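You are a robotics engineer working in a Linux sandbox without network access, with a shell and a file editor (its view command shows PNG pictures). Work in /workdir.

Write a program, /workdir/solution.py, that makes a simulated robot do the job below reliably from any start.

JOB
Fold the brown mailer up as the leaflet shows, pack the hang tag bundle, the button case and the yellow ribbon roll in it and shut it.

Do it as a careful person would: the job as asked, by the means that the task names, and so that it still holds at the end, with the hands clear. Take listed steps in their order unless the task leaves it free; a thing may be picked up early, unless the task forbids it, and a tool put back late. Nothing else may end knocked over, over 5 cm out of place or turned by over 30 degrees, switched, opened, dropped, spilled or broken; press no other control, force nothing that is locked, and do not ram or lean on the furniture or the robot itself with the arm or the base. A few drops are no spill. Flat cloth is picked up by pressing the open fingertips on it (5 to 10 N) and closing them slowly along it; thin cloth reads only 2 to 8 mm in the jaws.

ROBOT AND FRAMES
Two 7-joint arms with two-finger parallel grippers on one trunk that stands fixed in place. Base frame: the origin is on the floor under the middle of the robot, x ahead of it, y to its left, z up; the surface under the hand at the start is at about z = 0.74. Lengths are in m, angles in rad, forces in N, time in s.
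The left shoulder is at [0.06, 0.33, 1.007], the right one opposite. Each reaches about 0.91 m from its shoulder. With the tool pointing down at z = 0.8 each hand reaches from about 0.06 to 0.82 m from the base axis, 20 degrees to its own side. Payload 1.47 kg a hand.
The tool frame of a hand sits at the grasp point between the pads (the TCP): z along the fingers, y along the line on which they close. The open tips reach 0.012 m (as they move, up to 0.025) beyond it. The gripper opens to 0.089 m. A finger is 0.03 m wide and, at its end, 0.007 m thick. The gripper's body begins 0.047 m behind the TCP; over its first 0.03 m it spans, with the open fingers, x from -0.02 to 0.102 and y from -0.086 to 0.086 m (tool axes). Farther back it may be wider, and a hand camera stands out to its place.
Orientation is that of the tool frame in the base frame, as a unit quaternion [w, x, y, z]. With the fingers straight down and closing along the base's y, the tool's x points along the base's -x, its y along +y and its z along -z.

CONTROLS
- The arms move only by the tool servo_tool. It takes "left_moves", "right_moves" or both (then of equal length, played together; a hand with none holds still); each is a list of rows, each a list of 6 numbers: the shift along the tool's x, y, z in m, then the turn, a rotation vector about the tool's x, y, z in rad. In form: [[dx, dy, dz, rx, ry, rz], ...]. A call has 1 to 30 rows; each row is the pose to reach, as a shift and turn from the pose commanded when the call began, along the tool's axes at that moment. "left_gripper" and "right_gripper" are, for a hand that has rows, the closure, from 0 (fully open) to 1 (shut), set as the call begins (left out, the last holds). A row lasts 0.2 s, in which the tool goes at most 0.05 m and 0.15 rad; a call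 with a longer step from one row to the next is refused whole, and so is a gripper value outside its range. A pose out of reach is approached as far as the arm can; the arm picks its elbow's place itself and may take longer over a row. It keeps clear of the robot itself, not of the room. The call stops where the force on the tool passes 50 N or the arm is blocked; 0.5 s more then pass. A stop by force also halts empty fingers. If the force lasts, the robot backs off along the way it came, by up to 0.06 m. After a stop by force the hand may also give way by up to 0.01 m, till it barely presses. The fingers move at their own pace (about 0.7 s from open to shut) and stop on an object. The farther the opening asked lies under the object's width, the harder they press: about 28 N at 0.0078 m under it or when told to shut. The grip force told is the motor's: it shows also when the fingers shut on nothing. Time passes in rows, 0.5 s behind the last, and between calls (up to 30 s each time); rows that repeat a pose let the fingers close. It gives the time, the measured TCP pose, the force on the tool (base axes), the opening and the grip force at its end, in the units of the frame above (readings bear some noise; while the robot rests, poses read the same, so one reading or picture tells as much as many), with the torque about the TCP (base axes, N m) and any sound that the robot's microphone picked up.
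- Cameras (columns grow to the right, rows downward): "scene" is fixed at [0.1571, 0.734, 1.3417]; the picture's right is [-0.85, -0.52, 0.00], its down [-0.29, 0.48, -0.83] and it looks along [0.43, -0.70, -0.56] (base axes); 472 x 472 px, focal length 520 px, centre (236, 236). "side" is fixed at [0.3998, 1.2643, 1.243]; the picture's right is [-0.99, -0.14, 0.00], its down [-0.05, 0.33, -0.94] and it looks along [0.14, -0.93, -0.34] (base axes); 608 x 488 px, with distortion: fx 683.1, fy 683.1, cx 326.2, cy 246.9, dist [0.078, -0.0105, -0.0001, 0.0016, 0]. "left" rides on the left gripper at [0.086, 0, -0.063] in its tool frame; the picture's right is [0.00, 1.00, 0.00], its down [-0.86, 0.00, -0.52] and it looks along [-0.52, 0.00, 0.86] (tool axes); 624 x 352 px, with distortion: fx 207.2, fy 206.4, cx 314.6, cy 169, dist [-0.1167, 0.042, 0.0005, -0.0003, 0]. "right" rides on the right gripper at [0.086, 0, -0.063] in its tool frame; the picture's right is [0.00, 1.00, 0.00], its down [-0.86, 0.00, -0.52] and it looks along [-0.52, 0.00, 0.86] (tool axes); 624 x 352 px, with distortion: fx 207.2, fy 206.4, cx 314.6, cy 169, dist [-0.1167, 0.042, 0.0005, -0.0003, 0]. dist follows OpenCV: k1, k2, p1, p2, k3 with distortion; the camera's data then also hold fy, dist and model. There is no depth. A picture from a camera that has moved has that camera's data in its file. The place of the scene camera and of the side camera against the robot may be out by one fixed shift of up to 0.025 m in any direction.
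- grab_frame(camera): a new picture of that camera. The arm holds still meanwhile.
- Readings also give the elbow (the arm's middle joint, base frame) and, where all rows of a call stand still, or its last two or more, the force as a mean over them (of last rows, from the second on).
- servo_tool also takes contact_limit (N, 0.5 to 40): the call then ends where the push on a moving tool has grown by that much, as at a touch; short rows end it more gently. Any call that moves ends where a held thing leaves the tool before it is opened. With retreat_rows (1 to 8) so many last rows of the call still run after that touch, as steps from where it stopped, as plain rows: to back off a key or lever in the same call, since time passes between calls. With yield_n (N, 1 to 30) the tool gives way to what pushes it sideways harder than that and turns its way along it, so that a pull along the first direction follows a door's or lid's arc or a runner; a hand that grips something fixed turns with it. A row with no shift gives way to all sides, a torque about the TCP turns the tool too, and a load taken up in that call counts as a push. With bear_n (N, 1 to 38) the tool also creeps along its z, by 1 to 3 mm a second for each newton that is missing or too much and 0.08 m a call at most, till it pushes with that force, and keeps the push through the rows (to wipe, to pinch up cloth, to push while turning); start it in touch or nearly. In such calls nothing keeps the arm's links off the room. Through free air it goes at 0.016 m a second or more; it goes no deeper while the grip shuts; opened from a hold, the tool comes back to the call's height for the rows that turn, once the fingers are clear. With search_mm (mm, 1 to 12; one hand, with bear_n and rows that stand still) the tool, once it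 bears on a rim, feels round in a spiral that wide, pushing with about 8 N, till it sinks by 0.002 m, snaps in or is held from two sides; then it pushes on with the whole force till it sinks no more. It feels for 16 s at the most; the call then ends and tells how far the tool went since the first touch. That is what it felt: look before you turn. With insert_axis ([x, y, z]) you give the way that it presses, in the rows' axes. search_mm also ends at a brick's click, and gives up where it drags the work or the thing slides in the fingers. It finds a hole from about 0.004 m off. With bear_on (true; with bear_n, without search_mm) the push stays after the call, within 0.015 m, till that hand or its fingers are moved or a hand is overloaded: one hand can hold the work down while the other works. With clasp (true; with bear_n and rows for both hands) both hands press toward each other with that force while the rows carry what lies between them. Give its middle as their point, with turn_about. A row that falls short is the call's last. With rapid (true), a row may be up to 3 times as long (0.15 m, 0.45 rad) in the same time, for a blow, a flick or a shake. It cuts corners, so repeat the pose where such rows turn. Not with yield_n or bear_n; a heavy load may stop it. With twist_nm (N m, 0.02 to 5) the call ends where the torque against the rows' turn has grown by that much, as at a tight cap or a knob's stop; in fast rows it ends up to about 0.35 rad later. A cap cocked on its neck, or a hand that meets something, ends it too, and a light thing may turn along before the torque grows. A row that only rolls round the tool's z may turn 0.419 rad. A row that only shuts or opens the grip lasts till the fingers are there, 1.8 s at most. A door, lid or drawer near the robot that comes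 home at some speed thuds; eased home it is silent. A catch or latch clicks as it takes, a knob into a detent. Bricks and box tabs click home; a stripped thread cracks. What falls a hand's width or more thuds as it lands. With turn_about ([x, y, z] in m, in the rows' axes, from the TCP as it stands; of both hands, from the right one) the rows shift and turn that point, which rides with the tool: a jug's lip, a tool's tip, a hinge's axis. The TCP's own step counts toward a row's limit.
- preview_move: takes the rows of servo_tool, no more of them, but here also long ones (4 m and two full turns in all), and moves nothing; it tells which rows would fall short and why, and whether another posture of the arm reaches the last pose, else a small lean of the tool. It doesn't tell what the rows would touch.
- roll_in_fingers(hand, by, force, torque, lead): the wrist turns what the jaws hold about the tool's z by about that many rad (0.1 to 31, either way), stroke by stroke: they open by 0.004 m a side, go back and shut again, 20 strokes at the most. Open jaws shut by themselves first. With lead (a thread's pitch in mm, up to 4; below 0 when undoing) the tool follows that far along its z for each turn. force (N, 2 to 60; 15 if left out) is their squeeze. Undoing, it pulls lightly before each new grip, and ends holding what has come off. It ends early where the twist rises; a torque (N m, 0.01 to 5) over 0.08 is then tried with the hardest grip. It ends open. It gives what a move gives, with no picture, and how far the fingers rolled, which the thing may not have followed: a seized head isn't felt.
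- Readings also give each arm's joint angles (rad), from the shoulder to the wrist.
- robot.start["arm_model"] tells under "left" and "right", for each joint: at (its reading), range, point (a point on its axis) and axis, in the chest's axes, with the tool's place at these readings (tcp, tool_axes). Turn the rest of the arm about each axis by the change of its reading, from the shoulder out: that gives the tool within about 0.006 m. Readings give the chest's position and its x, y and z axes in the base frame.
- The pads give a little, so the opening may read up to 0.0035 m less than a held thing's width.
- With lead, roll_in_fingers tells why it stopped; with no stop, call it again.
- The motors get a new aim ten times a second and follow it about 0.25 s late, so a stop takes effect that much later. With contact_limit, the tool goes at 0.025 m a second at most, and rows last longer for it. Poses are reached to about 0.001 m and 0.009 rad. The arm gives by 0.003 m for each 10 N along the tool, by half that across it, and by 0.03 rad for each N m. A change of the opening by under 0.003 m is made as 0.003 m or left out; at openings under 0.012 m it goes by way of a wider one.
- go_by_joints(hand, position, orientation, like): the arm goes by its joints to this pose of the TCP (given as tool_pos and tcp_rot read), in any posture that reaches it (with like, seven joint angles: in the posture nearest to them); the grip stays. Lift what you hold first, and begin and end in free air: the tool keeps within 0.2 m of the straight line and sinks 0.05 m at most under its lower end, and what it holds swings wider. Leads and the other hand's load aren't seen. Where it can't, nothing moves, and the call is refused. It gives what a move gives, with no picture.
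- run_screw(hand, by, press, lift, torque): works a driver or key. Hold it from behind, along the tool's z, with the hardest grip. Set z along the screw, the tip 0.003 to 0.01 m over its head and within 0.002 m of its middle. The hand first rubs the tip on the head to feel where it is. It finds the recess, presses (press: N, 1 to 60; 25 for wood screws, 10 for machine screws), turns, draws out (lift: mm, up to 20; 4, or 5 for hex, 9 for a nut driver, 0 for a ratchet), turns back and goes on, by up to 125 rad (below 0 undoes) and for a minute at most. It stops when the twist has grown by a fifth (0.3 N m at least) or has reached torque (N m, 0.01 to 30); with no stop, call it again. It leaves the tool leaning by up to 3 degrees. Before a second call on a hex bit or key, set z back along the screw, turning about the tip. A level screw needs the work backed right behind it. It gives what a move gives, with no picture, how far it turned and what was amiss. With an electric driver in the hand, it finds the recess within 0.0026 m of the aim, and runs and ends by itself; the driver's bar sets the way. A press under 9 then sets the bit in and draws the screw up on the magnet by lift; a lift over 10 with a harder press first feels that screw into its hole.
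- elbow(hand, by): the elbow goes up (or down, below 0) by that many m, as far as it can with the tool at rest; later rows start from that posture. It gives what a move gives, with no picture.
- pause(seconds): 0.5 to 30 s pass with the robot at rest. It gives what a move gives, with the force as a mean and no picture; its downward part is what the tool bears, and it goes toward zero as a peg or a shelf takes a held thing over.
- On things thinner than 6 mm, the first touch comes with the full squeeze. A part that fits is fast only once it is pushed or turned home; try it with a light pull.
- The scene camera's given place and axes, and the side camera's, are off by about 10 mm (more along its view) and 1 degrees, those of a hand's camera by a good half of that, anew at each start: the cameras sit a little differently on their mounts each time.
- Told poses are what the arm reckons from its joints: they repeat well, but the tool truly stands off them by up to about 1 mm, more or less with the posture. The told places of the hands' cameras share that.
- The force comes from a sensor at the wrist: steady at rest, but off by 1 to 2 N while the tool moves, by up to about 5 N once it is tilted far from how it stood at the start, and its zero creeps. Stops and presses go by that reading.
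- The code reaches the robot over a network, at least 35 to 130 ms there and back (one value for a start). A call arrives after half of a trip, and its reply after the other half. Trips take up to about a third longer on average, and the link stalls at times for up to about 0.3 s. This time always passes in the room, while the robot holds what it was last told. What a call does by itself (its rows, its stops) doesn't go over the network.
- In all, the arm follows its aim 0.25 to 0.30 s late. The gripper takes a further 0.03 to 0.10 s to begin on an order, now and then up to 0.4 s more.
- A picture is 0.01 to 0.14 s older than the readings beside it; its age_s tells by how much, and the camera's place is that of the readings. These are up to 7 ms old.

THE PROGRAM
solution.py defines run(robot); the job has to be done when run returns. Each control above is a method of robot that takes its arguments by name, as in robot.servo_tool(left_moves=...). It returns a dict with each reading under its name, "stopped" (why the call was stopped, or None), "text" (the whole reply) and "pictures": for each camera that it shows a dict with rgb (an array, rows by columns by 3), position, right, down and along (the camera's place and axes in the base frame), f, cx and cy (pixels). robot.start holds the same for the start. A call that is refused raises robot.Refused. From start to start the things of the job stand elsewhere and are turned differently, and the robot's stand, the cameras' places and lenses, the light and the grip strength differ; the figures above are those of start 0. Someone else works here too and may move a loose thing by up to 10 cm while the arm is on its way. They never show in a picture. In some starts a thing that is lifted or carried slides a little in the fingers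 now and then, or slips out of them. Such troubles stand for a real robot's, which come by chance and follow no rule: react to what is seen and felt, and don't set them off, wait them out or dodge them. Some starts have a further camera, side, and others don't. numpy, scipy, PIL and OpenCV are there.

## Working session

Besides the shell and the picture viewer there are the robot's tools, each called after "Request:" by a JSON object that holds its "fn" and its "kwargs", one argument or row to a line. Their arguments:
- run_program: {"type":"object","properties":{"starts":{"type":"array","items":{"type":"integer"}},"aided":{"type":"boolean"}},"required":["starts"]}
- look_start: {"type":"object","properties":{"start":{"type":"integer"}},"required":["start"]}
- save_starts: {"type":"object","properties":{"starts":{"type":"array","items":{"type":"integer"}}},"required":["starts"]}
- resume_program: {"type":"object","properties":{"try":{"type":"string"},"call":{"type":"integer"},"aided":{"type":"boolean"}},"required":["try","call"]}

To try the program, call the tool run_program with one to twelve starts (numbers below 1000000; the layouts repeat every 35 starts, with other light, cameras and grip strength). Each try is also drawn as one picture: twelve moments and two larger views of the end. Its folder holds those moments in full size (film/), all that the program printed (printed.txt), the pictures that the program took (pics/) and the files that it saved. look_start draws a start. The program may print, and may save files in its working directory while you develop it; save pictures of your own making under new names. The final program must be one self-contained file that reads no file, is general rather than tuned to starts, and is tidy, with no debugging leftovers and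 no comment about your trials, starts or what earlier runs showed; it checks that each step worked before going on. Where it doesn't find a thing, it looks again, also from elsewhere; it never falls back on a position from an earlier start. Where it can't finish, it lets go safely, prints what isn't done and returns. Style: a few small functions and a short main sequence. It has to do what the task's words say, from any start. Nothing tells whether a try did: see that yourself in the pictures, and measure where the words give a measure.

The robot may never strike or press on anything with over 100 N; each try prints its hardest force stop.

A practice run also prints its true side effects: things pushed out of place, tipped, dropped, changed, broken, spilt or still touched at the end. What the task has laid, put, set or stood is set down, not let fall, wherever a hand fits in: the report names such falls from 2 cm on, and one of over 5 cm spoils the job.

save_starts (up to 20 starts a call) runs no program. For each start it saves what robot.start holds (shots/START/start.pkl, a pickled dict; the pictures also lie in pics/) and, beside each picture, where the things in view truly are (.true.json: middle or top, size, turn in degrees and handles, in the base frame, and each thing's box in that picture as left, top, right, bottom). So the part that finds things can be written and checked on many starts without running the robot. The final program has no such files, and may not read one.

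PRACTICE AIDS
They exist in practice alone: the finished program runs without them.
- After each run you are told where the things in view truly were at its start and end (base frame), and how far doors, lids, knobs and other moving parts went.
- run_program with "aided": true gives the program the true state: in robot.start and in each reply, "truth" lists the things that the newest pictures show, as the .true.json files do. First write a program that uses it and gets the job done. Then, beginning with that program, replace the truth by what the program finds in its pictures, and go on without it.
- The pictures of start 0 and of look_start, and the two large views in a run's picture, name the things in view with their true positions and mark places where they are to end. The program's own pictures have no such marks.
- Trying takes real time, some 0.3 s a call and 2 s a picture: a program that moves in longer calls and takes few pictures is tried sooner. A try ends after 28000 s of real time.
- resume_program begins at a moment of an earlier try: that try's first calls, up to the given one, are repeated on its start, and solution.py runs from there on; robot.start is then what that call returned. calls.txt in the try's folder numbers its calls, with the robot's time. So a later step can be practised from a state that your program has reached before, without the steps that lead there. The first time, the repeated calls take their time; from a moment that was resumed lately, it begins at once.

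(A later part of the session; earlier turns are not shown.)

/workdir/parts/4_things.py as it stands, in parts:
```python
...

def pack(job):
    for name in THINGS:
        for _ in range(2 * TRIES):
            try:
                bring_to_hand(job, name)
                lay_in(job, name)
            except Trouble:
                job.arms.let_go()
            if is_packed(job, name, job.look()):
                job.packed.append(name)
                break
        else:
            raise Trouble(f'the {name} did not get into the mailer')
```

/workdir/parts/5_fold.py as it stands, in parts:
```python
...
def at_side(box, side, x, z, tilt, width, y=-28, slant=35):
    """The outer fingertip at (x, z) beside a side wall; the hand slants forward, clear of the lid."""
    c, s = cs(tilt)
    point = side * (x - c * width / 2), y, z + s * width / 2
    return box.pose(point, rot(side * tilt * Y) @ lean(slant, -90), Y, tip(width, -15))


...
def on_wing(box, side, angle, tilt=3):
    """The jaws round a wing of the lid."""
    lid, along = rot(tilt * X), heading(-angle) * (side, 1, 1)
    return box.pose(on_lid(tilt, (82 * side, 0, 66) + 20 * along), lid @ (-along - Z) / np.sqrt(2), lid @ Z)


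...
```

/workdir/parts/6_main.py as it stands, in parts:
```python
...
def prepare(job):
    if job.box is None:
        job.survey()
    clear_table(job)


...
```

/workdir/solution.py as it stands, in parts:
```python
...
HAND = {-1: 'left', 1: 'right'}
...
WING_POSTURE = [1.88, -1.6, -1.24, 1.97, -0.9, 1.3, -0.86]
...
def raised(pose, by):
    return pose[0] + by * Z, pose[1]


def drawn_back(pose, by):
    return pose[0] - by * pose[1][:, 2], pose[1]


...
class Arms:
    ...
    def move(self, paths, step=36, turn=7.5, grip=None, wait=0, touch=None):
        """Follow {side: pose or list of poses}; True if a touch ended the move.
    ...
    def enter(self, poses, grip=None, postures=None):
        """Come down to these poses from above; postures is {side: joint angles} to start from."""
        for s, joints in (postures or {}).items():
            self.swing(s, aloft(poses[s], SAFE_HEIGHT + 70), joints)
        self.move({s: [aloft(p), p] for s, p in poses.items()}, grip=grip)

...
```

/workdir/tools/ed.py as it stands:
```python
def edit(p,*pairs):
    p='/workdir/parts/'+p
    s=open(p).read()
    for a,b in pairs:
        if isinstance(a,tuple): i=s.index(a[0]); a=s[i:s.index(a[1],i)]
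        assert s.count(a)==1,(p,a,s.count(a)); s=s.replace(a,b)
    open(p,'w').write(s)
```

```bash
cd /workdir; sed -n 860,1286p solution.py
```

```text
def press_down(arms, side, pose):
    """Come down the last bit onto the card and bear on it."""
    arms.move({side: raised(pose, 16)}, step=20)
    arms.move({side: pose}, step=4)


def on_base(box):
    return box.pose((-30, 18, -2.5), lean(24, 90), -X)


def on_side_wall(box, side):
    """Open fingers pressing a flat side wall to the table."""
    return box.pose((190 * side, 0, -7.5), lean(15, 90 - 90 * side), side * X, tip(70, 15))


def under_front(box, angle, tilt=45, push=2):
    """Shut fingers, from the robot's side, under the front wall at an angle."""
    along, face = rot(-angle * X) @ -Y, rot(-angle * X) @ Z
    fingers, flat = lean(tilt, -90), rot(tilt * X) @ Y
    crease = np.array([-30, push - 59, 1.5])
    if angle < 90 - tilt:
        point = crease + 63 * along - 1.5 * face + 14 * fingers - 6.3 * flat
    else:
        point = crease + 49 * along - (1.5 + 5 * abs(flat @ face)) * face
    return box.pose(point, fingers, -X)


def under_lid(box, angle, x=-48):
    """Shut left fingers behind the lid, which is in line with the back wall at an angle."""
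    along, face = rot(angle * X) @ Y, rot(angle * X) @ Z
    tilt, azimuth = (np.interp(angle, (26, 80, 120, 150), v) for v in ((55, 50, 35, 25), (190, 175, 135, 120)))
    tool = axes(lean(tilt, azimuth), heading(azimuth - 90))
    depth = np.clip((x + 77) / max(tool[0, 2], 0.1), 0, 35)
    corners = np.array([(i, j * (5 + k / 12), -k) for i, j, k in product((-15, 15), (-1, 1), (0, depth))]) @ tool.T
    point = (x, 59, 1.5) + 198 * along - (1.5 + (corners @ face).max()) * face
    return box.pose(point, tool[:, 2], tool[:, 0])


def crease_front(job):
    """Lift the front wall from below, where it stands out over the table's edge."""
    drag_to_edge(job)
    arms, box = job.arms, job.box
    arms.enter({-1: raised(on_base(box), 40), 1: under_front(box, 60, 25, -70)}, grip={-1: 0, 1: 0})
    press_down(arms, -1, on_base(box))
    arms.move({1: [under_front(box, 20, 25, -14), under_front(box, 0, 25, -12)]}, step=20)
    arms.move({1: [under_front(box, angle, 25, 1) for angle in (0, 5, 10, 15)]}, step=4)
    arms.move({1: [under_front(box, angle, np.interp(angle, (15, 40), (25, 45))) for angle in range(20, 101, 5)]},
              step=6, wait=10)
    arms.move({1: [under_front(box, angle, push=0) for angle in (90, 80, 70, 60)] + [under_front(box, 60, push=-25)]},
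              step=12)


def crease_back(job):
    """Press the sprung front wall down so that the lid tips up, get under the lid and lift it."""
    arms, box = job.arms, job.box

    def on_front(angle):
        c, s = cs(angle)
        return box.pose((30, -59 - 34 * c + 6.5 * s, 2 + 34 * s), -Z, X)

    front, above = box.folds['front wall'], box.pose((30, -70, 90), -Z, X)
    holding = box.pose((20, -5, -2), lean(18, -45), X)
    arms.enter({1: above, -1: under_lid(box, 30, -190)}, grip={-1: 0, 1: 0})
    arms.move({1: on_front(front + 10), -1: under_lid(box, 26, -165)}, step=20)
    arms.move({1: [on_front(angle) for angle in np.linspace(front, 0, 5)]}, step=6)
    arms.move({-1: under_lid(box, 26)}, step=20)
    arms.move({1: [on_front(20), on_front(40), above]}, step=8)
    arms.move({1: raised(holding, 60)}, step=20)
    press_down(arms, 1, holding)
    arms.move({-1: [under_lid(box, angle) for angle in range(32, 97, 8)]}, step=18, wait=10)
    arms.move({-1: [under_lid(box, angle) for angle in range(88, 23, -8)] + [under_lid(box, 24, -170)]}, step=25)


def raise_front(job):
    """Overbend the front wall so that it springs back to upright."""
    arms, box = job.arms, job.box
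    arms.enter({-1: raised(on_base(box), 100), 1: under_front(box, 60, push=-50)}, grip={-1: 0, 1: 0})
    press_down(arms, -1, on_base(box))
    arms.move({1: under_front(box, 25, push=-10)}, step=10)
    arms.move({1: [under_front(box, angle) for angle in np.linspace(30, 141, 13)]}, step=6, wait=40)
    arms.move({1: [under_front(box, angle, push=0) for angle in range(130, 69, -10)]}, step=12)
    arms.move({1: under_front(box, 70, push=-25)})


def raise_back(job):
    """Overbend the back wall, by the lid, so that it springs back to upright."""
    arms, box = job.arms, job.box
    arms.enter({-1: under_lid(box, 26, -170), 1: raised(on_side_wall(box, 1), 100)}, grip={-1: 0, 1: 70})
    press_down(arms, 1, on_side_wall(box, 1))
    arms.move({-1: under_lid(box, 26)}, step=20)
    arms.move({-1: [under_lid(box, angle) for angle in range(32, 153, 8)]}, step=18, wait=40)
    arms.move({-1: [under_lid(box, angle) for angle in range(144, 63, -8)] + [under_lid(box, 64, -170)]}, step=25)


# ---------------------------------------------------------- ears and side walls

def behind_ear(box, side, end, angle, gap=0):
    """Shut fingers on the outside of the back (end 1) or front (end -1) ear at an angle."""
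    c, s = cs(angle)
    along, face = np.array([side * c, -end * s, 0]), np.array([side * s, end * c, 0])
    azimuth = np.interp(angle, (0, 45, 90, 150), (15, 0, -20, -50) if end > 0 else (-30, -25, -20, -15))
    fingers = lean(np.interp(angle, (0, 90, 150), (45, 42, 36)), azimuth) * (side, 1, 1)
    camera = heading(azimuth + 90) * (side, 1, 1)
    corners = np.array(list(product((-15, 15), (-5, 5), [0]))) @ axes(fingers, camera).T
    touching = np.average(corners, axis=0, weights=np.exp(-(corners @ face) / 2))
    point = (90 * side, 60 * end, 0) + (38 - touching @ along) * along + (1.5 + gap - (corners @ face).min()) * face
    return box.pose(point + (6 - corners[:, 2].min()) * Z, fingers, camera)


def fold_ears(job, side):
    """Overbend the two ears of one side so that they stay turned in."""
    centre(job)
    arms, box = job.arms, job.box
    arms.enter({-side: raised(on_side_wall(box, -side), 100), side: drawn_back(behind_ear(box, side, 1, -15, 12), 120)},
               grip={-side: 70, side: 0})
    press_down(arms, -side, on_side_wall(box, -side))
    for end, most in ((1, 150), (-1, 144)):
        start = behind_ear(box, side, end, -15, 12)
        arms.move({side: [drawn_back(start, 75), start]}, step=25)
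        arms.move({side: [behind_ear(box, side, end, angle) for angle in np.linspace(-5, most, 14)]}, step=9, wait=30)
        arms.move({side: [behind_ear(box, side, end, angle) for angle in np.linspace(most, 75, 6)]}, step=12)
        arms.move({side: drawn_back(arms.aim[side], 90)})


def on_front_wall(box, side, lift=0, roll=0):
    """The jaws round the front wall, with the mailer lifted and rolled by them."""
    turn = rot(side * roll * Y)
    return box.pose(turn @ (52 * side, -59, 34) + lift * Z, turn @ lean(25, 90 - 90 * side), side * X)


def at_side(box, side, x, z, tilt, width, y=-28, slant=35):
    """The outer fingertip at (x, z) beside a side wall; the hand slants forward, clear of the lid."""
    c, s = cs(tilt)
    point = side * (x - c * width / 2), y, z + s * width / 2
    return box.pose(point, rot(side * tilt * Y) @ lean(slant, -90), Y, tip(width, -15))


def raise_side(arms, box, side):
    """Lift the mailer to get a finger under a side wall, stand that up and turn its top in."""
    def under(angle, radius=112):
        c, s = cs(angle)
        return at_side(box, side, 96.7 + radius * c, radius * s - 3.5, 55, 0)

    holding = on_front_wall(box, -side)
    # The shoulder is turned round first, or the hand would dip on its way to the side.
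    arms.swing(side, arms.aim[side], SHOULDER_POSTURE)
    arms.enter({-side: drawn_back(holding, 70), side: at_side(box, side, 260, 70, 55, 0)},
               {-side: 40, side: 0}, {side: SIDE_POSTURE})
    arms.move({-side: holding, side: at_side(box, side, 250, 22, 55, 0)}, step=15)
    pinch_card(arms, -side)
    arms.move({-side: on_front_wall(box, -side, 35, 8)}, step=8)
    check_card(arms, -side)
    arms.move({side: at_side(box, side, 203, 22, 55, 0)}, step=10)
    arms.move({-side: holding, side: under(23)}, step=8)
    arms.move({side: [under(angle) for angle in range(30, 91, 10)] + [under(88, 100)]}, step=12)
    check_free(arms, side)
    arms.move({side: at_side(box, side, 131, 54, 55, 48)}, grip={side: 48}, step=20, wait=2)
    arms.move({side: [at_side(box, side, x, z, tilt, 48) for x, z, tilt in ((100, 52, 55), (98.5, 51, 40), (97.5, 50, 27))]},
              step=6, turn=4)
    check_free(arms, side)


def tuck_in_side(arms, box, side, depth):
    """Close the jaws down on a side wall so that its tabs sink into their slots."""
    arms.move({side: [at_side(box, side, 96.5, 47, 0, 48), at_side(box, side, 96, 25, 0, 48, -22, 28)]}, step=5, turn=4)
    check_free(arms, side)
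    for width, z in ((38, 19), (30, 14), (24, 12), (17, 12), (12, 18)):
        arms.move({side: at_side(box, side, 95.5, z, 0, width, -22, 28)}, grip={side: width}, step=10, wait=2)
    arms.grip({side: 6})
    if arms.width(side) < 7:
        raise Trouble(f'the {HAND[side]} wall is not in the fingers')
    arms.move({side: raised(arms.aim[side], -depth)}, step=3, wait=2)
    arms.grip({side: 24})


def press_side_home(arms, box, side):
    def on_top(height):
        return box.pose((88 * side, -4, height), lean(25, -90), Y, tip(0, -15))

    arms.move({side: arms.shifted(side, box.turn @ (0, -30, 80))})
    arms.move({side: [on_top(82), on_top(70)]}, grip={side: 0}, step=8)
    check_free(arms, side)
    arms.move({side: on_top(50)}, step=3, wait=3)
    arms.move({side: [on_top(85), raised(box.pose((100 * side, -50, 85), lean(25, -90), Y), 20)]})


def roll_side(job, side):
    """Stand a side wall up, roll its inner wall over the ears and lock it till it clicks."""
    centre(job)
    arms, box, clicks = job.arms, job.box, job.arms.clicks
    first = box.folds[HAND[-side] + ' outer wall'] < 45
    raise_side(arms, box, side)
    if first:
        # Nothing holds the back wall upright yet, so the free hand does while its ear is trapped.
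        arms.grip({-side: 30})
        arms.move({-side: drawn_back(arms.aim[-side], 70)})
        arms.move({-side: [under_lid(box, 110, -200), under_lid(box, 68, -200), under_lid(box, 68)]}, grip={-side: 0})
        arms.move({-side: [under_lid(box, angle) for angle in (80, 90, 98)]}, step=10)
    for depth in (12, 13, 14, 15):
        tuck_in_side(arms, box, side, depth)
        if first and depth == 12:
            arms.move({-side: [under_lid(box, 75), under_lid(box, 75, -200)]})
        press_side_home(arms, box, side)
        if arms.clicks >= clicks + 2:
            break
        arms.move({side: at_side(box, side, 100, 85, 0, 48, -45)}, grip={side: 48}, wait=3)
    else:
        raise Trouble(f'the {HAND[side]} wall did not click home')
    if not first:
        # Only now that the walls stand square can the first one sink all the way.
        arms.grip({-side: 30})
        arms.move({-side: drawn_back(arms.aim[-side], 70)})
        press_side_home(arms, box, -side)


# ---------------------------------------------------------------------- the lid

def on_lid(tilt, point):
    """A point of the lid, which has come forward from upright by tilt; z runs from its crease to the tuck flap's."""
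    return (0, 59, 64.5) + rot(tilt * X) @ point


def lid_angles(box):
    """The lid's tilt and the tuck flap's fold."""
    return box.folds['lid'] + box.folds['back wall'] - 90, box.folds['tuck flap']


def on_tuck(box, angle, tilt=0):
    """The right jaws round the tuck flap, from the side."""
    flap = rot((tilt + angle) * X)
    return box.pose(on_lid(tilt, (52, 0, 114.4)) + flap @ (32 * Z), flap @ lean(70, 0), flap @ -Z)


def on_wing(box, side, angle, tilt=3):
    """The jaws round a wing of the lid."""
    lid, along = rot(tilt * X), heading(-angle) * (side, 1, 1)
    return box.pose(on_lid(tilt, (82 * side, 0, 66) + 20 * along), lid @ (-along - Z) / np.sqrt(2), lid @ Z)


def lid_press(box, tilt, along=114.4):
    return box.pose(on_lid(tilt, (15, 0, along)) + 3 * Z, lean(12, 0), Y)


def astride(box, tilt, angle):
    """Open jaws over the ridge between lid and tuck flap; the front finger sets the angles of both."""
    point = on_lid(tilt, (5, 0, 114.4)) + rot((tilt + angle) * X) @ (0, 1.5, 33)
    return box.pose(point, lean(np.clip(tilt - 40, 0, 28), -90), -X, tip(43, 0, -21.5))


def rocked_back(box, tilt, slant):
    """The same jaws with the rear finger bearing on the lid."""
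    return box.pose(on_lid(tilt, (5, 1.5, 78)), lean(slant, -90), -X, tip(43, 0, 21.5))


def backstop(box, gap):
    """Open left fingers behind the back wall."""
    return box.pose((0, 60.5 + gap, 30), rot(-12 * X) @ lean(30, 180), Y, tip(70, -15))


def bend_lid_back(job):
    """Take the forward set out of the lid, whose wing would be in the way of the second side wall."""
    centre(job)
    arms, box = job.arms, job.box

    def before_lid(tilt):
        return box.pose(on_lid(tilt, (-35, -1.5, 95)), lean(45, -90), Y, tip(0, 15))

    holding = on_front_wall(box, 1)
    arms.enter({1: drawn_back(holding, 70), -1: before_lid(40)}, grip={1: 40, -1: 0})
    arms.move({1: holding}, step=15)
    pinch_card(arms, 1)
    arms.move({-1: [before_lid(tilt) for tilt in (15, 0, -12, -24)]}, step=10, wait=25)
    arms.move({-1: [before_lid(tilt) for tilt in (-5, 15, 40)]}, step=15)
    arms.grip({1: 30})
    arms.move({1: drawn_back(holding, 70)})


def fold_tuck(job):
    centre(job)
    arms, box = job.arms, job.box
    tilt, angle = lid_angles(box)
    start, holding = on_tuck(box, angle, tilt), on_front_wall(box, -1)
    arms.enter({1: drawn_back(start, 90), -1: drawn_back(holding, 80)}, grip={1: 50, -1: 26})
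    arms.move({1: start, -1: holding}, step=20)
    pinch_card(arms, -1, 1)
    arms.move({1: [on_tuck(box, a) for a in np.linspace(angle, 115, 8)]}, step=10, wait=30)
    arms.move({1: [on_tuck(box, a) for a in (100, 86, 72)]}, step=10)
    arms.grip({1: 24, -1: 24})
    arms.move({1: drawn_back(arms.aim[1], 110), -1: drawn_back(holding, 90)})
    arms.move({-1: arms.shifted(-1, box.turn @ (-60, 0, 30))})


def release_wing(arms, box, side):
    arms.grip({side: 16})
    arms.move({side: drawn_back(on_wing(box, side, 90, 30), 60)}, step=15)
    arms.move({side: [arms.shifted(side, box.turn @ (55 * side, 0, 0)),
                      box.pose((200 * side, -20, 220), lean(35, -90), Y)]})
    arms.withdraw(box.place, [side])


def fold_wings(job):
    """Fold both wings in, lead them inside the walls and leave the lid half lowered."""
    centre(job)
    arms, box = job.arms, job.box
    wings = {s: box.folds[HAND[s] + ' lid wing'] for s in HAND}
    start = {s: on_wing(box, s, wings[s], lid_angles(box)[0]) for s in HAND}
    arms.enter({s: drawn_back(on_wing(box, s, 0), 150) for s in HAND}, {-1: 50, 1: 50}, dict.fromkeys(HAND, WING_POSTURE))
    # With the elbows high the wrists would straighten and flip half way through the fold.
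    for s in HAND:
        arms.lower_elbow(s, 230)
    arms.move({s: [drawn_back(start[s], 65), start[s]] for s in HAND}, step=20)
    pinch_card(arms, -1, 1)
    arms.move({s: [on_wing(box, s, angle) for angle in np.linspace(wings[s], 93, 8)] for s in HAND}, step=10)
    arms.move({s: [on_wing(box, s, 93, t) for t in (10, 20, 30)] for s in HAND}, step=8)
    release_wing(arms, box, 1)
    arms.enter({1: raised(lid_press(box, 30), 30)}, grip={1: 0})
    arms.move({1: raised(lid_press(box, 30), -1)}, step=8)
    release_wing(arms, box, -1)
    arms.move({1: [lid_press(box, t) for t in (37, 45, 54, 63)]}, step=8, wait=25)
    arms.move({1: [lid_press(box, t) for t in (54, 45, 36)]}, step=10)


def lift_lid(job):
    """Raise the lid again from under its tuck flap, which has come down outside the front wall."""
    arms, box = job.arms, job.box

    def from_front(y, z):
        return box.pose((5, y, z), lean(55, -90), -X)

    holding = box.pose((-93, 15, 59), lean(25, 180), Y)
    arms.enter({-1: raised(holding, 30), 1: from_front(-135, 22)}, grip={-1: 0, 1: 0})
    press_down(arms, -1, holding)
    arms.move({1: [from_front(*p) for p in ((-76, 22), (-78, 75), (-66, 110), (-44, 140))]}, step=8, wait=25)
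    arms.move({1: [from_front(-66, 110), from_front(-120, 110)], -1: raised(holding, 30)}, step=12)
    job.look({'lid': 40, 'tuck flap': 45})


def lead_flap_in(job):
    """Bend the tuck flap in behind the front wall while the lid comes down."""
    arms, box = job.arms, job.box
    tilt, angle = lid_angles(box)
    arms.enter({-1: raised(backstop(box, 30), 60)}, grip={-1: 70})
    arms.move({-1: [backstop(box, 15), backstop(box, 0.5)]}, step=10)
    arms.enter({1: raised(astride(box, tilt, angle), 25)}, grip={1: 43})
    course = [*np.linspace((tilt, angle + 5), (tilt + 3, 110), 6), (58, 112), (64, 111), (69, 106)]
    arms.move({1: [astride(box, *point) for point in course] + [rocked_back(box, 75, 15), rocked_back(box, 81, 0)]},
              step=4, turn=3)
    arms.grip({1: 60})
    arms.move({1: raised(arms.aim[1], 50), -1: backstop(box, 20)}, step=12)


def shut(job):
    tilt, angle = lid_angles(job.box)
    if tilt > 60 and angle < 75:
        lift_lid(job)
    if tilt <= 60 or angle < 75:
        lead_flap_in(job)
    job.arms.move({1: raised(lid_press(job.box, 70, 100), 20)}, grip={1: 0})
    job.arms.move({1: [lid_press(job.box, tilt, 100) for tilt in (70, 80, 86, 92.5)]}, step=6, wait=25)
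    job.arms.move({1: raised(job.arms.aim[1], 40)}, step=12)
# --------------------------------------------------------------- main sequence

def prepare(job):
    if job.box is None:
        job.survey()
    clear_table(job)


def ears(side):
    return {f'{HAND[side]} front ear': 90, f'{HAND[side]} back ear': 90}


def walls(side):
    parts = [f'{HAND[side]} {part}' for part in ('outer wall', 'wall top', 'inner wall')]
    return dict.fromkeys(parts + ['front wall', 'back wall'], 90)


# what is done, how, and the angles at which the creases should then rest
STEPS = [
    ('make room', prepare, {}),
    ('crease the front wall', crease_front, {'front wall': 50}),
    ('crease the back wall', crease_back, {'back wall': 42, 'front wall': 38}),
    ('stand the front wall up', raise_front, {'front wall': 80}),
    ('stand the back wall up', raise_back, {'back wall': 80, 'lid': 9}),
    ('fold the right ears in', partial(fold_ears, side=1), ears(1)),
    ('fold the left ears in', partial(fold_ears, side=-1), ears(-1)),
    ('roll the right wall in', partial(roll_side, side=1), walls(1)),
    ('bend the lid back', bend_lid_back, {'lid': -2}),
    ('roll the left wall in', partial(roll_side, side=-1), walls(-1)),
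    ('pack the things', pack, {}),
    ('fold the tuck flap', fold_tuck, {'tuck flap': 65, 'lid': 5}),
    ('fold the wings in', fold_wings, {'lid': 48, 'left lid wing': 85, 'right lid wing': 85}),
    ('shut the lid', shut, {'lid': 90, 'tuck flap': 90}),
]


def carry_out(job, action, folds):
    """Do one step and look whether it worked; try again if it did not."""
    for _ in range(TRIES):
        try:
            action(job)
            trouble = None
        except Trouble as error:
            trouble = error
            job.arms.let_go()
        if job.box:
            job.look(folds)
            short = [name for name, angle in folds.items() if job.box.folds[name] < angle - 15]
            if not short and not trouble:
                return
            trouble = trouble or Trouble(f'not folded far enough: {", ".join(short)}')
    raise trouble


def run(robot):
    job = Job(robot)
    for n, (_, action, folds) in enumerate(STEPS):
        try:
            carry_out(job, action, folds)
        except Trouble as trouble:
            print(f'Gave up: {trouble}. Not done: {"; ".join(step[0] for step in STEPS[n:])}.')
            with suppress(Trouble):
                job.arms.let_go()
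                job.arms.withdraw(job.box.place if job.box else 450 * X)
            return
    print('The mailer is folded, packed and shut.')
```

```bash
cd /workdir/tools; cat mk.py; cat ed.py; tail -c 300 ../parts/5_fold.py | cat -A | tail -5; head -c 200 ../parts/6_main.py | cat -A | head
```

```text
#!/usr/bin/env python3
"""mk.py final | mk.py [o] [last=K] [from=RUN:K] [tries=N] [extra=FILE]"""
import sys,glob,pickle
a=dict((x.split('=')+[1])[:2] for x in sys.argv[1:])
s=''.join(open(f).read() for f in sorted(glob.glob('/workdir/parts/[0-9]_*.py')))
if 'final' not in a:
    st=None;k=n=0
    if 'from' in a:
        r,k=a['from'].split(':'); k=int(k); r,_,z=r.partition('s'); d=glob.glob(f'/workdir/runs/{int(r):03d}_start{z or "*"}')[0]
        _,n,st=[x for x in pickle.load(open(d+'/states.pkl','rb')) if x[0]==k][0]; print('resume',d.split('/')[-1],'call',n)
    s+=f"\nOVERRIDE={'o' in a}; FIRST={k}; LAST={a.get('last',99)}; BASE={n}; RESUME={st!r}\nTRIES={a.get('tries',3)}\n"+open('/workdir/parts/dev.py').read()
    if 'extra' in a: s+=open(a['extra']).read()
open('/workdir/solution.py','w').write(s); compile(s,'solution.py','exec')
def edit(p,*pairs):
    p='/workdir/parts/'+p
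    s=open(p).read()
    for a,b in pairs:
        if isinstance(a,tuple): i=s.index(a[0]); a=s[i:s.index(a[1],i)]
        assert s.count(a)==1,(p,a,s.count(a)); s=s.replace(a,b)
    open(p,'w').write(s)
   if tilt <= 60 or angle < 75:$
        lead_flap_in(job)$
    job.arms.move({1: raised(lid_press(job.box, 70, 100), 20)}, grip={1: 0})$
    job.arms.move({1: [lid_press(job.box, tilt, 100) for tilt in (70, 80, 86, 92.5)]}, step=6, wait=25)$
    job.arms.move({1: raised(job.arms.aim[1], 40)}, step=12)$
# --------------------------------------------------------------- main sequence$
$
def prepare(job):$
    if job.box is None:$
        job.survey()$
    clear_table(job)$
$
$
def ears(side):$
    return {f'{HA
```

```bash
cd /workdir/tools; cp -r ../parts ../parts_060; python3 - <<'E'
from ed import edit
edit('5_fold.py',
("""    arms.move({side: [at_side(box, side, x, z, tilt, 48) for x, z, tilt in ((100, 52, 55), (98.5, 51, 40), (97.5, 50, 27))]},
              step=6, turn=4)
""","""    course = (100, 52, 55), (98.5, 51, 40), (97.5, 50, 27)
    arms.move({side: [at_side(box, side, *point, 48) for point in course]}, step=6, turn=4)
"""),
("""    arms.enter({s: drawn_back(on_wing(box, s, 0), 150) for s in HAND}, {-1: 50, 1: 50}, dict.fromkeys(HAND, WING_POSTURE))
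""","""    arms.enter({s: drawn_back(on_wing(box, s, 0), 150) for s in HAND},
               dict.fromkeys(HAND, 50), dict.fromkeys(HAND, WING_POSTURE))
"""),
("""def press_side_home(arms, box, side):
""","""def press_side_home(arms, box, side):
    \"\"\"Press on the top of a rolled side wall with shut fingers.\"\"\"
"""),
("""def lid_press(box, tilt, along=114.4):
""","""def lid_press(box, tilt, along=114.4):
    \"\"\"Shut right fingers on the outside of the lid.\"\"\"
"""),
("""def fold_tuck(job):
""","""def fold_tuck(job):
    \"\"\"Overbend the tuck flap while the other hand holds the front wall.\"\"\"
"""),
("""def release_wing(arms, box, side):
""","""def release_wing(arms, box, side):
    \"\"\"Slip the fingers off a folded wing and take the hand away.\"\"\"
"""),
("""def shut(job):
""","""def shut(job):
    \"\"\"Get the tuck flap behind the front wall and press the lid down flat.\"\"\"
"""),
("""    job.arms.move({1: raised(job.arms.aim[1], 40)}, step=12)
""","""    job.arms.move({1: raised(job.arms.aim[1], 40)}, step=12)


"""))
edit('4_things.py',("""def pack(job):
""","""def pack(job):
    \"\"\"Stack the things in the mailer and see each one lying there.\"\"\"
"""))
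edit('6_main.py',("""def prepare(job):
""","""def prepare(job):
    \"\"\"Find everything and make room for the folding.\"\"\"
"""))
E
python3 mk.py final; cd ..; awk 'length>120{print FILENAME": "FNR": "$0}' solution.py; python3 -m pyflakes solution.py 2>&1 | head; python3 -m pycodestyle --max-line-length=120 solution.py 2>&1 | head; grep -n -B3 '^# -----' solution.py | head -80; python3 -c "import solution"
```

```text
python3.13: No module named pyflakes
python3.13: No module named pycodestyle
32-    """Something did not go as it should."""
33-
34-
35:# ------------------------------------------------------------------ geometry
--
94-    return raised(pose, max(0, height - pose[0][2]))
95-
96-
97:# -------------------------------------------------------------------- motion
--
257-            self.move({s: drawn_back(self.aim[s], 70) for s in low}, step=12)
258-
259-
260:# ---------------------------------------------------------- the mailer's shape
--
329-        return np.linalg.norm(self.place - other.place) < distance and abs(wrap(self.yaw - other.yaw)) < angle
330-
331-
332:# -------------------------------------------------------------------- vision
--
568-        raise Trouble('the mailer does not look as it should')
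569-
570-
571:# ------------------------------------------------------- handling the things
--
756-            raise Trouble(f'the {name} did not get into the mailer')
757-
758-
759:# ------------------------------------------------------------ moving the mailer
--
857-        raise Trouble('the card is caught on something')
858-
859-
860:# -------------------------------------------------------- front and back walls
--
953-    arms.move({-1: [under_lid(box, angle) for angle in range(144, 63, -8)] + [under_lid(box, 64, -170)]}, step=25)
954-
955-
956:# ---------------------------------------------------------- ears and side walls
--
1075-        press_side_home(arms, box, -side)
1076-
1077-
1078:# ---------------------------------------------------------------------- the lid
--
1227-    job.arms.move({1: raised(job.arms.aim[1], 40)}, step=12)
1228-
1229-
1230:# --------------------------------------------------------------- main sequence
```

Request:
{"fn": "run_program", "kwargs": {
  "starts": [35,40,44,47,48,58,59,62,65,67,68,77]
}}

```text
start 35: the program ran to its end; ended at 952 s after 396 calls; force stops 0; side effects: none; picture: runs/061_start35/film.png
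truly, at the start (base frame, m): brown mailer middle [0.51, 0.151, 0.741], turned -113.0 degrees; hang tag bundle middle [0.571, -0.22, 0.748], turned 61.0 degrees; brown mailer inside top [0.514, 0.15, 0.743], turned -113.0 degrees; button case middle [0.631, 0.47, 0.748], turned 97.0 degrees; yellow ribbon roll middle [0.761, -0.196, 0.748], turned -1.0 degrees; brown mailer right inner wall middle [0.433, -0.027, 0.741], turned to 0.0 degrees (shut 90.0, open 0.0); brown mailer right back ear middle [0.546, 0.01, 0.741], turned to 0.0 degrees (shut 90.0, open 0.0); brown mailer right wall top middle [0.447, 0.005, 0.741], turned to 0.0 degrees (shut 90.0, open 0.0); brown mailer right outer wall middle [0.46, 0.037, 0.741], turned to -0.0 degrees (shut 90.0, open 0.0); brown mailer right lid wing middle [0.634, -0.016, 0.741], turned to 0.0 degrees (shut 90.0, open 0.0); brown mailer right front ear middle [0.382, 0.08, 0.741], turned to -0.0 degrees (shut 90.0, open 0.0); brown mailer front wall middle [0.427, 0.187, 0.741], turned to 0.0 degrees (shut 90.0, open 0.0); brown mailer back wall middle [0.593, 0.116, 0.741], turned to -0.0 degrees (shut 90.0, open 0.0); brown mailer left front ear middle [0.474, 0.293, 0.741], turned to -0.0 degrees (shut 90.0, open 0.0); brown mailer lid middle [0.675, 0.081, 0.741], turned to -0.0 degrees (shut 90.0, open 0.0); brown mailer left outer wall middle [0.559, 0.266, 0.741], turned to -0.0 degrees (shut 90.0, open 0.0)
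truly, at the end (base frame, m): brown mailer middle [0.508, 0.025, 0.741], turned -88.0 degrees; hang tag bundle middle [0.496, 0.025, 0.751], turned -177.0 degrees; brown mailer inside top [0.512, 0.025, 0.743], turned -88.0 degrees; button case middle [0.508, 0.025, 0.767], turned 2.0 degrees; yellow ribbon roll middle [0.501, 0.025, 0.784], turned 77.0 degrees; brown mailer right wall top middle [0.511, -0.065, 0.804], turned to 92.4 degrees (shut 90.0, open 0.0); brown mailer left wall top middle [0.505, 0.115, 0.804], turned to 94.8 degrees (shut 90.0, open 0.0); brown mailer left lid wing middle [0.505, 0.108, 0.78], turned to 88.1 degrees (shut 90.0, open 0.0); brown mailer right lid wing middle [0.511, -0.057, 0.78], turned to 89.0 degrees (shut 90.0, open 0.0); brown mailer lid middle [0.508, 0.025, 0.803], turned to 90.3 degrees (shut 90.0, open 0.0); brown mailer left outer wall middle [0.504, 0.118, 0.773], turned to 89.6 degrees (shut 90.0, open 0.0); brown mailer right outer wall middle [0.511, -0.069, 0.773], turned to 89.6 degrees (shut 90.0, open 0.0); brown mailer right inner wall middle [0.51, -0.061, 0.773], turned to 87.0 degrees (shut 90.0, open 0.0); brown mailer left inner wall middle [0.505, 0.112, 0.773], turned to 85.4 degrees (shut 90.0, open 0.0); brown mailer right front ear middle [0.477, -0.066, 0.772], turned to 89.5 degrees (shut 90.0, open 0.0); brown mailer left back ear middle [0.537, 0.116, 0.771], turned to 89.5 degrees (shut 90.0, open 0.0)
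truly, parts that move: brown mailer right inner wall turns from 90 (shut) to 0 (open) degrees: 0 at the start, 0 to 109.5 on the way, 87 at the end; brown mailer right back ear turns from 90 (shut) to 0 (open) degrees: 0 at the start, -4 to 148.9 on the way, 89.5 at the end; brown mailer right wall top turns from 90 (shut) to 0 (open) degrees: 0 at the start, -0.6 to 94.2 on the way, 92.4 at the end; brown mailer right outer wall turns from 90 (shut) to 0 (open) degrees: -0 at the start, -0 to 90.5 on the way, 89.6 at the end; brown mailer right lid wing turns from 90 (shut) to 0 (open) degrees: 0 at the start, -0.7 to 92.7 on the way, 89 at the end; brown mailer right front ear turns from 90 (shut) to 0 (open) degrees: -0 at the start, -6.3 to 147.3 on the way, 89.5 at the end; brown mailer front wall turns from 90 (shut) to 0 (open) degrees: 0 at the start, 0 to 137.9 on the way, 89.2 at the end; brown mailer back wall turns from 90 (shut) to 0 (open) degrees: -0 at the start, -0.7 to 91.4 on the way, 91.2 at the end
The mailer is folded, packed and shut.

start 40: the program ran to its end; ended at 1001 s after 426 calls; force stops 0; side effects: none; picture: runs/061_start40/film.png
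truly, at the start (base frame, m): brown mailer middle [0.388, 0.055, 0.741], turned -60.0 degrees; hang tag bundle middle [0.538, -0.254, 0.748], turned -176.0 degrees; brown mailer inside top [0.392, 0.057, 0.743], turned -60.0 degrees; button case middle [0.613, 0.405, 0.748], turned -99.0 degrees; yellow ribbon roll middle [0.595, -0.146, 0.748], turned -99.0 degrees; brown mailer left lid wing middle [0.491, 0.237, 0.741], turned to 0.0 degrees (shut 90.0, open 0.0); brown mailer left back ear middle [0.407, 0.2, 0.741], turned to 0.0 degrees (shut 90.0, open 0.0); brown mailer right inner wall middle [0.486, -0.113, 0.741], turned to 0.0 degrees (shut 90.0, open 0.0); brown mailer right wall top middle [0.469, -0.083, 0.741], turned to 0.0 degrees (shut 90.0, open 0.0); brown mailer right front ear middle [0.37, -0.09, 0.741], turned to -0.0 degrees (shut 90.0, open 0.0); brown mailer lid middle [0.543, 0.145, 0.741], turned to -0.0 degrees (shut 90.0, open 0.0); brown mailer right outer wall middle [0.451, -0.053, 0.741], turned to -0.0 degrees (shut 90.0, open 0.0); brown mailer back wall middle [0.467, 0.101, 0.741], turned to -0.0 degrees (shut 90.0, open 0.0); brown mailer left outer wall middle [0.325, 0.163, 0.741], turned to -0.0 degrees (shut 90.0, open 0.0); brown mailer left wall top middle [0.308, 0.193, 0.741], turned to 0.0 degrees (shut 90.0, open 0.0); brown mailer tuck flap middle [0.617, 0.188, 0.741], turned to -0.0 degrees (shut 90.0, open 0.0)
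truly, at the end (base frame, m): brown mailer middle [0.51, 0.026, 0.741], turned -88.0 degrees; hang tag bundle middle [0.511, 0.027, 0.751], turned 2.0 degrees; brown mailer inside top [0.514, 0.026, 0.743], turned -88.0 degrees; button case middle [0.512, 0.027, 0.767], turned -178.0 degrees; yellow ribbon roll middle [0.505, 0.027, 0.784], turned -11.0 degrees; brown mailer right wall top middle [0.513, -0.064, 0.804], turned to 92.2 degrees (shut 90.0, open 0.0); brown mailer left wall top middle [0.506, 0.116, 0.804], turned to 94.8 degrees (shut 90.0, open 0.0); brown mailer right lid wing middle [0.513, -0.057, 0.779], turned to 89.0 degrees (shut 90.0, open 0.0); brown mailer left lid wing middle [0.507, 0.108, 0.779], turned to 88.0 degrees (shut 90.0, open 0.0); brown mailer lid middle [0.51, 0.026, 0.803], turned to 90.5 degrees (shut 90.0, open 0.0); brown mailer right outer wall middle [0.513, -0.068, 0.773], turned to 89.6 degrees (shut 90.0, open 0.0); brown mailer left outer wall middle [0.506, 0.119, 0.773], turned to 89.6 degrees (shut 90.0, open 0.0); brown mailer right inner wall middle [0.513, -0.061, 0.773], turned to 87.2 degrees (shut 90.0, open 0.0); brown mailer left inner wall middle [0.507, 0.112, 0.773], turned to 85.4 degrees (shut 90.0, open 0.0); brown mailer right front ear middle [0.48, -0.066, 0.772], turned to 89.5 degrees (shut 90.0, open 0.0); brown mailer left back ear middle [0.539, 0.117, 0.771], turned to 89.5 degrees (shut 90.0, open 0.0)
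truly, parts that move: brown mailer left lid wing turns from 90 (shut) to 0 (open) degrees: 0 at the start, 0 to 94 on the way, 88 at the end; brown mailer left back ear turns from 90 (shut) to 0 (open) degrees: 0 at the start, -1.3 to 147.5 on the way, 89.5 at the end; brown mailer right inner wall turns from 90 (shut) to 0 (open) degrees: 0 at the start, 0 to 109.5 on the way, 87.2 at the end; brown mailer right wall top turns from 90 (shut) to 0 (open) degrees: 0 at the start, -0.6 to 94.1 on the way, 92.2 at the end; brown mailer right front ear turns from 90 (shut) to 0 (open) degrees: -0 at the start, -4.9 to 147.4 on the way, 89.5 at the end; brown mailer lid turns from 90 (shut) to 0 (open) degrees: -0 at the start, -12.9 to 90.5 on the way, 90.5 at the end; brown mailer right outer wall turns from 90 (shut) to 0 (open) degrees: -0 at the start, -0 to 90.5 on the way, 89.6 at the end; brown mailer back wall turns from 90 (shut) to 0 (open) degrees: -0 at the start, -0.7 to 91.7 on the way, 91.2 at the end
The mailer is folded, packed and shut.

start 44: the program ran to its end; ended at 998 s after 426 calls; force stops 0; side effects: none; picture: runs/061_start44/film.png
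truly, at the start (base frame, m): brown mailer middle [0.616, 0.011, 0.741], turned 58.0 degrees; hang tag bundle middle [0.725, -0.167, 0.748], turned 32.0 degrees; brown mailer inside top [0.613, 0.013, 0.743], turned 58.0 degrees; button case middle [0.68, 0.364, 0.748], turned -70.0 degrees; yellow ribbon roll middle [0.631, -0.266, 0.748], turned 176.0 degrees; brown mailer left inner wall middle [0.514, -0.154, 0.741], turned to 0.0 degrees (shut 90.0, open 0.0); brown mailer left wall top middle [0.532, -0.125, 0.741], turned to 0.0 degrees (shut 90.0, open 0.0); brown mailer left front ear middle [0.631, -0.135, 0.741], turned to -0.0 degrees (shut 90.0, open 0.0); brown mailer left outer wall middle [0.551, -0.095, 0.741], turned to -0.0 degrees (shut 90.0, open 0.0); brown mailer left back ear middle [0.479, -0.041, 0.741], turned to 0.0 degrees (shut 90.0, open 0.0); brown mailer lid middle [0.463, 0.105, 0.741], turned to -0.0 degrees (shut 90.0, open 0.0); brown mailer tuck flap middle [0.391, 0.15, 0.741], turned to -0.0 degrees (shut 90.0, open 0.0); brown mailer right lid wing middle [0.518, 0.195, 0.741], turned to 0.0 degrees (shut 90.0, open 0.0); brown mailer back wall middle [0.539, 0.059, 0.741], turned to -0.0 degrees (shut 90.0, open 0.0); brown mailer left lid wing middle [0.408, 0.016, 0.741], turned to 0.0 degrees (shut 90.0, open 0.0); brown mailer front wall middle [0.693, -0.036, 0.741], turned to 0.0 degrees (shut 90.0, open 0.0)
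truly, at the end (base frame, m): brown mailer middle [0.504, 0.02, 0.741], turned -92.0 degrees; hang tag bundle middle [0.5, 0.019, 0.751], turned 178.0 degrees; brown mailer inside top [0.508, 0.02, 0.743], turned -92.0 degrees; button case middle [0.515, 0.019, 0.767], turned 179.0 degrees; yellow ribbon roll middle [0.505, 0.019, 0.784], turned -97.0 degrees; brown mailer left wall top middle [0.507, 0.11, 0.804], turned to 94.8 degrees (shut 90.0, open 0.0); brown mailer right wall top middle [0.501, -0.07, 0.804], turned to 92.1 degrees (shut 90.0, open 0.0); brown mailer left lid wing middle [0.507, 0.103, 0.779], turned to 88.1 degrees (shut 90.0, open 0.0); brown mailer right lid wing middle [0.502, -0.062, 0.779], turned to 89.0 degrees (shut 90.0, open 0.0); brown mailer lid middle [0.505, 0.02, 0.803], turned to 90.6 degrees (shut 90.0, open 0.0); brown mailer left outer wall middle [0.507, 0.114, 0.773], turned to 89.6 degrees (shut 90.0, open 0.0); brown mailer right outer wall middle [0.501, -0.073, 0.773], turned to 89.6 degrees (shut 90.0, open 0.0); brown mailer left inner wall middle [0.507, 0.107, 0.773], turned to 85.4 degrees (shut 90.0, open 0.0); brown mailer right inner wall middle [0.502, -0.066, 0.773], turned to 87.3 degrees (shut 90.0, open 0.0); brown mailer left front ear middle [0.474, 0.111, 0.772], turned to 89.5 degrees (shut 90.0, open 0.0); brown mailer left back ear middle [0.539, 0.109, 0.771], turned to 89.5 degrees (shut 90.0, open 0.0)
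truly, parts that move: brown mailer left inner wall turns from 90 (shut) to 0 (open) degrees: 0 at the start, 0 to 108.4 on the way, 85.4 at the end; brown mailer left wall top turns from 90 (shut) to 0 (open) degrees: 0 at the start, -0.5 to 99.2 on the way, 94.8 at the end; brown mailer left front ear turns from 90 (shut) to 0 (open) degrees: -0 at the start, -4 to 155.7 on the way, 89.5 at the end; brown mailer left outer wall turns from 90 (shut) to 0 (open) degrees: -0 at the start, -0.2 to 90.4 on the way, 89.6 at the end; brown mailer left back ear turns from 90 (shut) to 0 (open) degrees: 0 at the start, -1.2 to 147.8 on the way, 89.5 at the end; brown mailer lid turns from 90 (shut) to 0 (open) degrees: -0 at the start, -11.8 to 90.6 on the way, 90.6 at the end; brown mailer tuck flap turns from 90 (shut) to 0 (open) degrees: -0 at the start, -0.6 to 113.6 on the way, 89 at the end; brown mailer right lid wing turns from 90 (shut) to 0 (open) degrees: 0 at the start, -0.2 to 95.5 on the way, 89 at the end
The mailer is folded, packed and shut.

start 47: the program ran to its end; ended at 944 s after 409 calls; force stops 0; side effects: none; picture: runs/061_start47/film.png
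truly, at the start (base frame, m): brown mailer middle [0.466, -0.038, 0.741], turned -8.0 degrees; hang tag bundle middle [0.463, -0.349, 0.748], turned 164.0 degrees; brown mailer inside top [0.467, -0.034, 0.743], turned -8.0 degrees; button case middle [0.449, 0.399, 0.748], turned 137.0 degrees; yellow ribbon roll middle [0.599, -0.257, 0.748], turned 157.0 degrees; brown mailer left back ear middle [0.363, 0.066, 0.741], turned to 0.0 degrees (shut 90.0, open 0.0); brown mailer right front ear middle [0.569, -0.142, 0.741], turned to -0.0 degrees (shut 90.0, open 0.0); brown mailer left lid wing middle [0.386, 0.155, 0.741], turned to 0.0 degrees (shut 90.0, open 0.0); brown mailer back wall middle [0.478, 0.052, 0.741], turned to -0.0 degrees (shut 90.0, open 0.0); brown mailer left outer wall middle [0.342, -0.021, 0.741], turned to -0.0 degrees (shut 90.0, open 0.0); brown mailer lid middle [0.49, 0.14, 0.741], turned to -0.0 degrees (shut 90.0, open 0.0); brown mailer left wall top middle [0.308, -0.016, 0.741], turned to -0.0 degrees (shut 90.0, open 0.0); brown mailer left inner wall middle [0.274, -0.012, 0.741], turned to -0.0 degrees (shut 90.0, open 0.0); brown mailer front wall middle [0.454, -0.127, 0.741], turned to 0.0 degrees (shut 90.0, open 0.0); brown mailer tuck flap middle [0.502, 0.224, 0.741], turned to -0.0 degrees (shut 90.0, open 0.0); brown mailer right wall top middle [0.624, -0.06, 0.741], turned to 0.0 degrees (shut 90.0, open 0.0)
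truly, at the end (base frame, m): brown mailer middle [0.515, 0.026, 0.741], turned -88.0 degrees; hang tag bundle middle [0.519, 0.025, 0.751], turned 1.0 degrees; brown mailer inside top [0.519, 0.026, 0.743], turned -88.0 degrees; button case middle [0.523, 0.026, 0.767], turned 2.0 degrees; yellow ribbon roll middle [0.512, 0.025, 0.784], turned -116.0 degrees; brown mailer right wall top middle [0.518, -0.064, 0.804], turned to 92.0 degrees (shut 90.0, open 0.0); brown mailer left wall top middle [0.512, 0.116, 0.804], turned to 94.8 degrees (shut 90.0, open 0.0); brown mailer right lid wing middle [0.518, -0.057, 0.779], turned to 89.0 degrees (shut 90.0, open 0.0); brown mailer left lid wing middle [0.513, 0.109, 0.779], turned to 88.0 degrees (shut 90.0, open 0.0); brown mailer lid middle [0.515, 0.026, 0.803], turned to 90.8 degrees (shut 90.0, open 0.0); brown mailer right outer wall middle [0.518, -0.068, 0.773], turned to 89.6 degrees (shut 90.0, open 0.0); brown mailer left outer wall middle [0.512, 0.119, 0.773], turned to 89.6 degrees (shut 90.0, open 0.0); brown mailer right inner wall middle [0.517, -0.061, 0.773], turned to 87.3 degrees (shut 90.0, open 0.0); brown mailer left inner wall middle [0.512, 0.113, 0.773], turned to 85.4 degrees (shut 90.0, open 0.0); brown mailer right front ear middle [0.484, -0.065, 0.772], turned to 89.5 degrees (shut 90.0, open 0.0); brown mailer right back ear middle [0.55, -0.063, 0.771], turned to 89.5 degrees (shut 90.0, open 0.0)
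truly, parts that move: brown mailer left back ear turns from 90 (shut) to 0 (open) degrees: 0 at the start, -1.2 to 149.1 on the way, 89.5 at the end; brown mailer right front ear turns from 90 (shut) to 0 (open) degrees: -0 at the start, -6.6 to 146.3 on the way, 89.5 at the end; brown mailer left lid wing turns from 90 (shut) to 0 (open) degrees: 0 at the start, -0.1 to 92.5 on the way, 88 at the end; brown mailer back wall turns from 90 (shut) to 0 (open) degrees: -0 at the start, -0.6 to 91.5 on the way, 91.2 at the end; brown mailer left outer wall turns from 90 (shut) to 0 (open) degrees: -0 at the start, -0.2 to 90.4 on the way, 89.6 at the end; brown mailer lid turns from 90 (shut) to 0 (open) degrees: -0 at the start, -13.4 to 90.8 on the way, 90.8 at the end; brown mailer left wall top turns from 90 (shut) to 0 (open) degrees: -0 at the start, -0.5 to 99.4 on the way, 94.8 at the end; brown mailer left inner wall turns from 90 (shut) to 0 (open) degrees: -0 at the start, -0 to 110 on the way, 85.4 at the end
The mailer is folded, packed and shut.

start 48: the program ran to its end; ended at 1002 s after 432 calls; force stops 0; side effects: none; picture: runs/061_start48/film.png
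truly, at the start (base frame, m): brown mailer middle [0.557, 0.008, 0.741], turned 105.0 degrees; hang tag bundle middle [0.388, -0.341, 0.748], turned 0.0 degrees; brown mailer inside top [0.553, 0.006, 0.743], turned 105.0 degrees; button case middle [0.419, 0.298, 0.748], turned -135.0 degrees; yellow ribbon roll middle [0.591, -0.338, 0.748], turned -92.0 degrees; brown mailer right wall top middle [0.514, 0.162, 0.741], turned to 0.0 degrees (shut 90.0, open 0.0); brown mailer right inner wall middle [0.505, 0.195, 0.741], turned to 0.0 degrees (shut 90.0, open 0.0); brown mailer right outer wall middle [0.524, 0.128, 0.741], turned to -0.0 degrees (shut 90.0, open 0.0); brown mailer right back ear middle [0.44, 0.096, 0.741], turned to 0.0 degrees (shut 90.0, open 0.0); brown mailer right front ear middle [0.612, 0.143, 0.741], turned to -0.0 degrees (shut 90.0, open 0.0); brown mailer right lid wing middle [0.355, 0.061, 0.741], turned to 0.0 degrees (shut 90.0, open 0.0); brown mailer back wall middle [0.469, -0.017, 0.741], turned to -0.0 degrees (shut 90.0, open 0.0); brown mailer front wall middle [0.644, 0.031, 0.741], turned to 0.0 degrees (shut 90.0, open 0.0); brown mailer lid middle [0.384, -0.04, 0.741], turned to -0.0 degrees (shut 90.0, open 0.0); brown mailer left lid wing middle [0.411, -0.142, 0.741], turned to 0.0 degrees (shut 90.0, open 0.0); brown mailer left back ear middle [0.502, -0.128, 0.741], turned to 0.0 degrees (shut 90.0, open 0.0)
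truly, at the end (base frame, m): brown mailer middle [0.502, 0.018, 0.741], turned -92.0 degrees; hang tag bundle middle [0.498, 0.016, 0.751], turned 178.0 degrees; brown mailer inside top [0.506, 0.018, 0.743], turned -92.0 degrees; button case middle [0.504, 0.015, 0.767], turned 178.0 degrees; yellow ribbon roll middle [0.5, 0.016, 0.784], turned -12.0 degrees; brown mailer left wall top middle [0.505, 0.108, 0.804], turned to 94.9 degrees (shut 90.0, open 0.0); brown mailer right wall top middle [0.499, -0.072, 0.804], turned to 92.4 degrees (shut 90.0, open 0.0); brown mailer left lid wing middle [0.505, 0.101, 0.78], turned to 88.0 degrees (shut 90.0, open 0.0); brown mailer right lid wing middle [0.499, -0.065, 0.78], turned to 89.0 degrees (shut 90.0, open 0.0); brown mailer lid middle [0.502, 0.018, 0.803], turned to 90.4 degrees (shut 90.0, open 0.0); brown mailer left outer wall middle [0.505, 0.111, 0.773], turned to 89.6 degrees (shut 90.0, open 0.0); brown mailer right outer wall middle [0.499, -0.076, 0.773], turned to 89.6 degrees (shut 90.0, open 0.0); brown mailer right inner wall middle [0.499, -0.069, 0.773], turned to 86.9 degrees (shut 90.0, open 0.0); brown mailer left inner wall middle [0.505, 0.105, 0.773], turned to 85.5 degrees (shut 90.0, open 0.0); brown mailer left front ear middle [0.472, 0.109, 0.772], turned to 89.5 degrees (shut 90.0, open 0.0); brown mailer right back ear middle [0.531, -0.073, 0.771], turned to 89.5 degrees (shut 90.0, open 0.0)
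truly, parts that move: brown mailer right wall top turns from 90 (shut) to 0 (open) degrees: 0 at the start, -0.5 to 95.2 on the way, 92.4 at the end; brown mailer right inner wall turns from 90 (shut) to 0 (open) degrees: 0 at the start, 0 to 109.4 on the way, 86.9 at the end; brown mailer right outer wall turns from 90 (shut) to 0 (open) degrees: -0 at the start, -0 to 90.4 on the way, 89.6 at the end; brown mailer right back ear turns from 90 (shut) to 0 (open) degrees: 0 at the start, -3.6 to 146.5 on the way, 89.5 at the end; brown mailer right front ear turns from 90 (shut) to 0 (open) degrees: -0 at the start, -6.4 to 143.4 on the way, 89.5 at the end; brown mailer right lid wing turns from 90 (shut) to 0 (open) degrees: 0 at the start, -0.3 to 94.8 on the way, 89 at the end; brown mailer back wall turns from 90 (shut) to 0 (open) degrees: -0 at the start, -0.8 to 91.3 on the way, 91.2 at the end; brown mailer front wall turns from 90 (shut) to 0 (open) degrees: 0 at the start, 0 to 137.9 on the way, 89.2 at the end
The mailer is folded, packed and shut.

start 58: the program ran to its end; ended at 1168 s after 497 calls; force stops 0; side effects: none; picture: runs/061_start58/film.png
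truly, at the start (base frame, m): brown mailer middle [0.467, 0.153, 0.741], turned -98.0 degrees; hang tag bundle middle [0.425, -0.155, 0.748], turned -25.0 degrees; brown mailer inside top [0.471, 0.153, 0.743], turned -98.0 degrees; button case middle [0.329, 0.41, 0.748], turned -50.0 degrees; yellow ribbon roll middle [0.585, -0.076, 0.748], turned -62.0 degrees; brown mailer right inner wall middle [0.439, -0.039, 0.741], turned to 0.0 degrees (shut 90.0, open 0.0); brown mailer right wall top middle [0.444, -0.005, 0.741], turned to 0.0 degrees (shut 90.0, open 0.0); brown mailer right outer wall middle [0.449, 0.03, 0.741], turned to -0.0 degrees (shut 90.0, open 0.0); brown mailer right front ear middle [0.362, 0.052, 0.741], turned to -0.0 degrees (shut 90.0, open 0.0); brown mailer left front ear middle [0.396, 0.281, 0.741], turned to -0.0 degrees (shut 90.0, open 0.0); brown mailer front wall middle [0.378, 0.167, 0.741], turned to 0.0 degrees (shut 90.0, open 0.0); brown mailer right back ear middle [0.539, 0.026, 0.741], turned to 0.0 degrees (shut 90.0, open 0.0); brown mailer left outer wall middle [0.486, 0.277, 0.741], turned to -0.0 degrees (shut 90.0, open 0.0); brown mailer left wall top middle [0.491, 0.312, 0.741], turned to 0.0 degrees (shut 90.0, open 0.0); brown mailer left inner wall middle [0.496, 0.346, 0.741], turned to 0.0 degrees (shut 90.0, open 0.0); brown mailer left back ear middle [0.573, 0.255, 0.741], turned to 0.0 degrees (shut 90.0, open 0.0)
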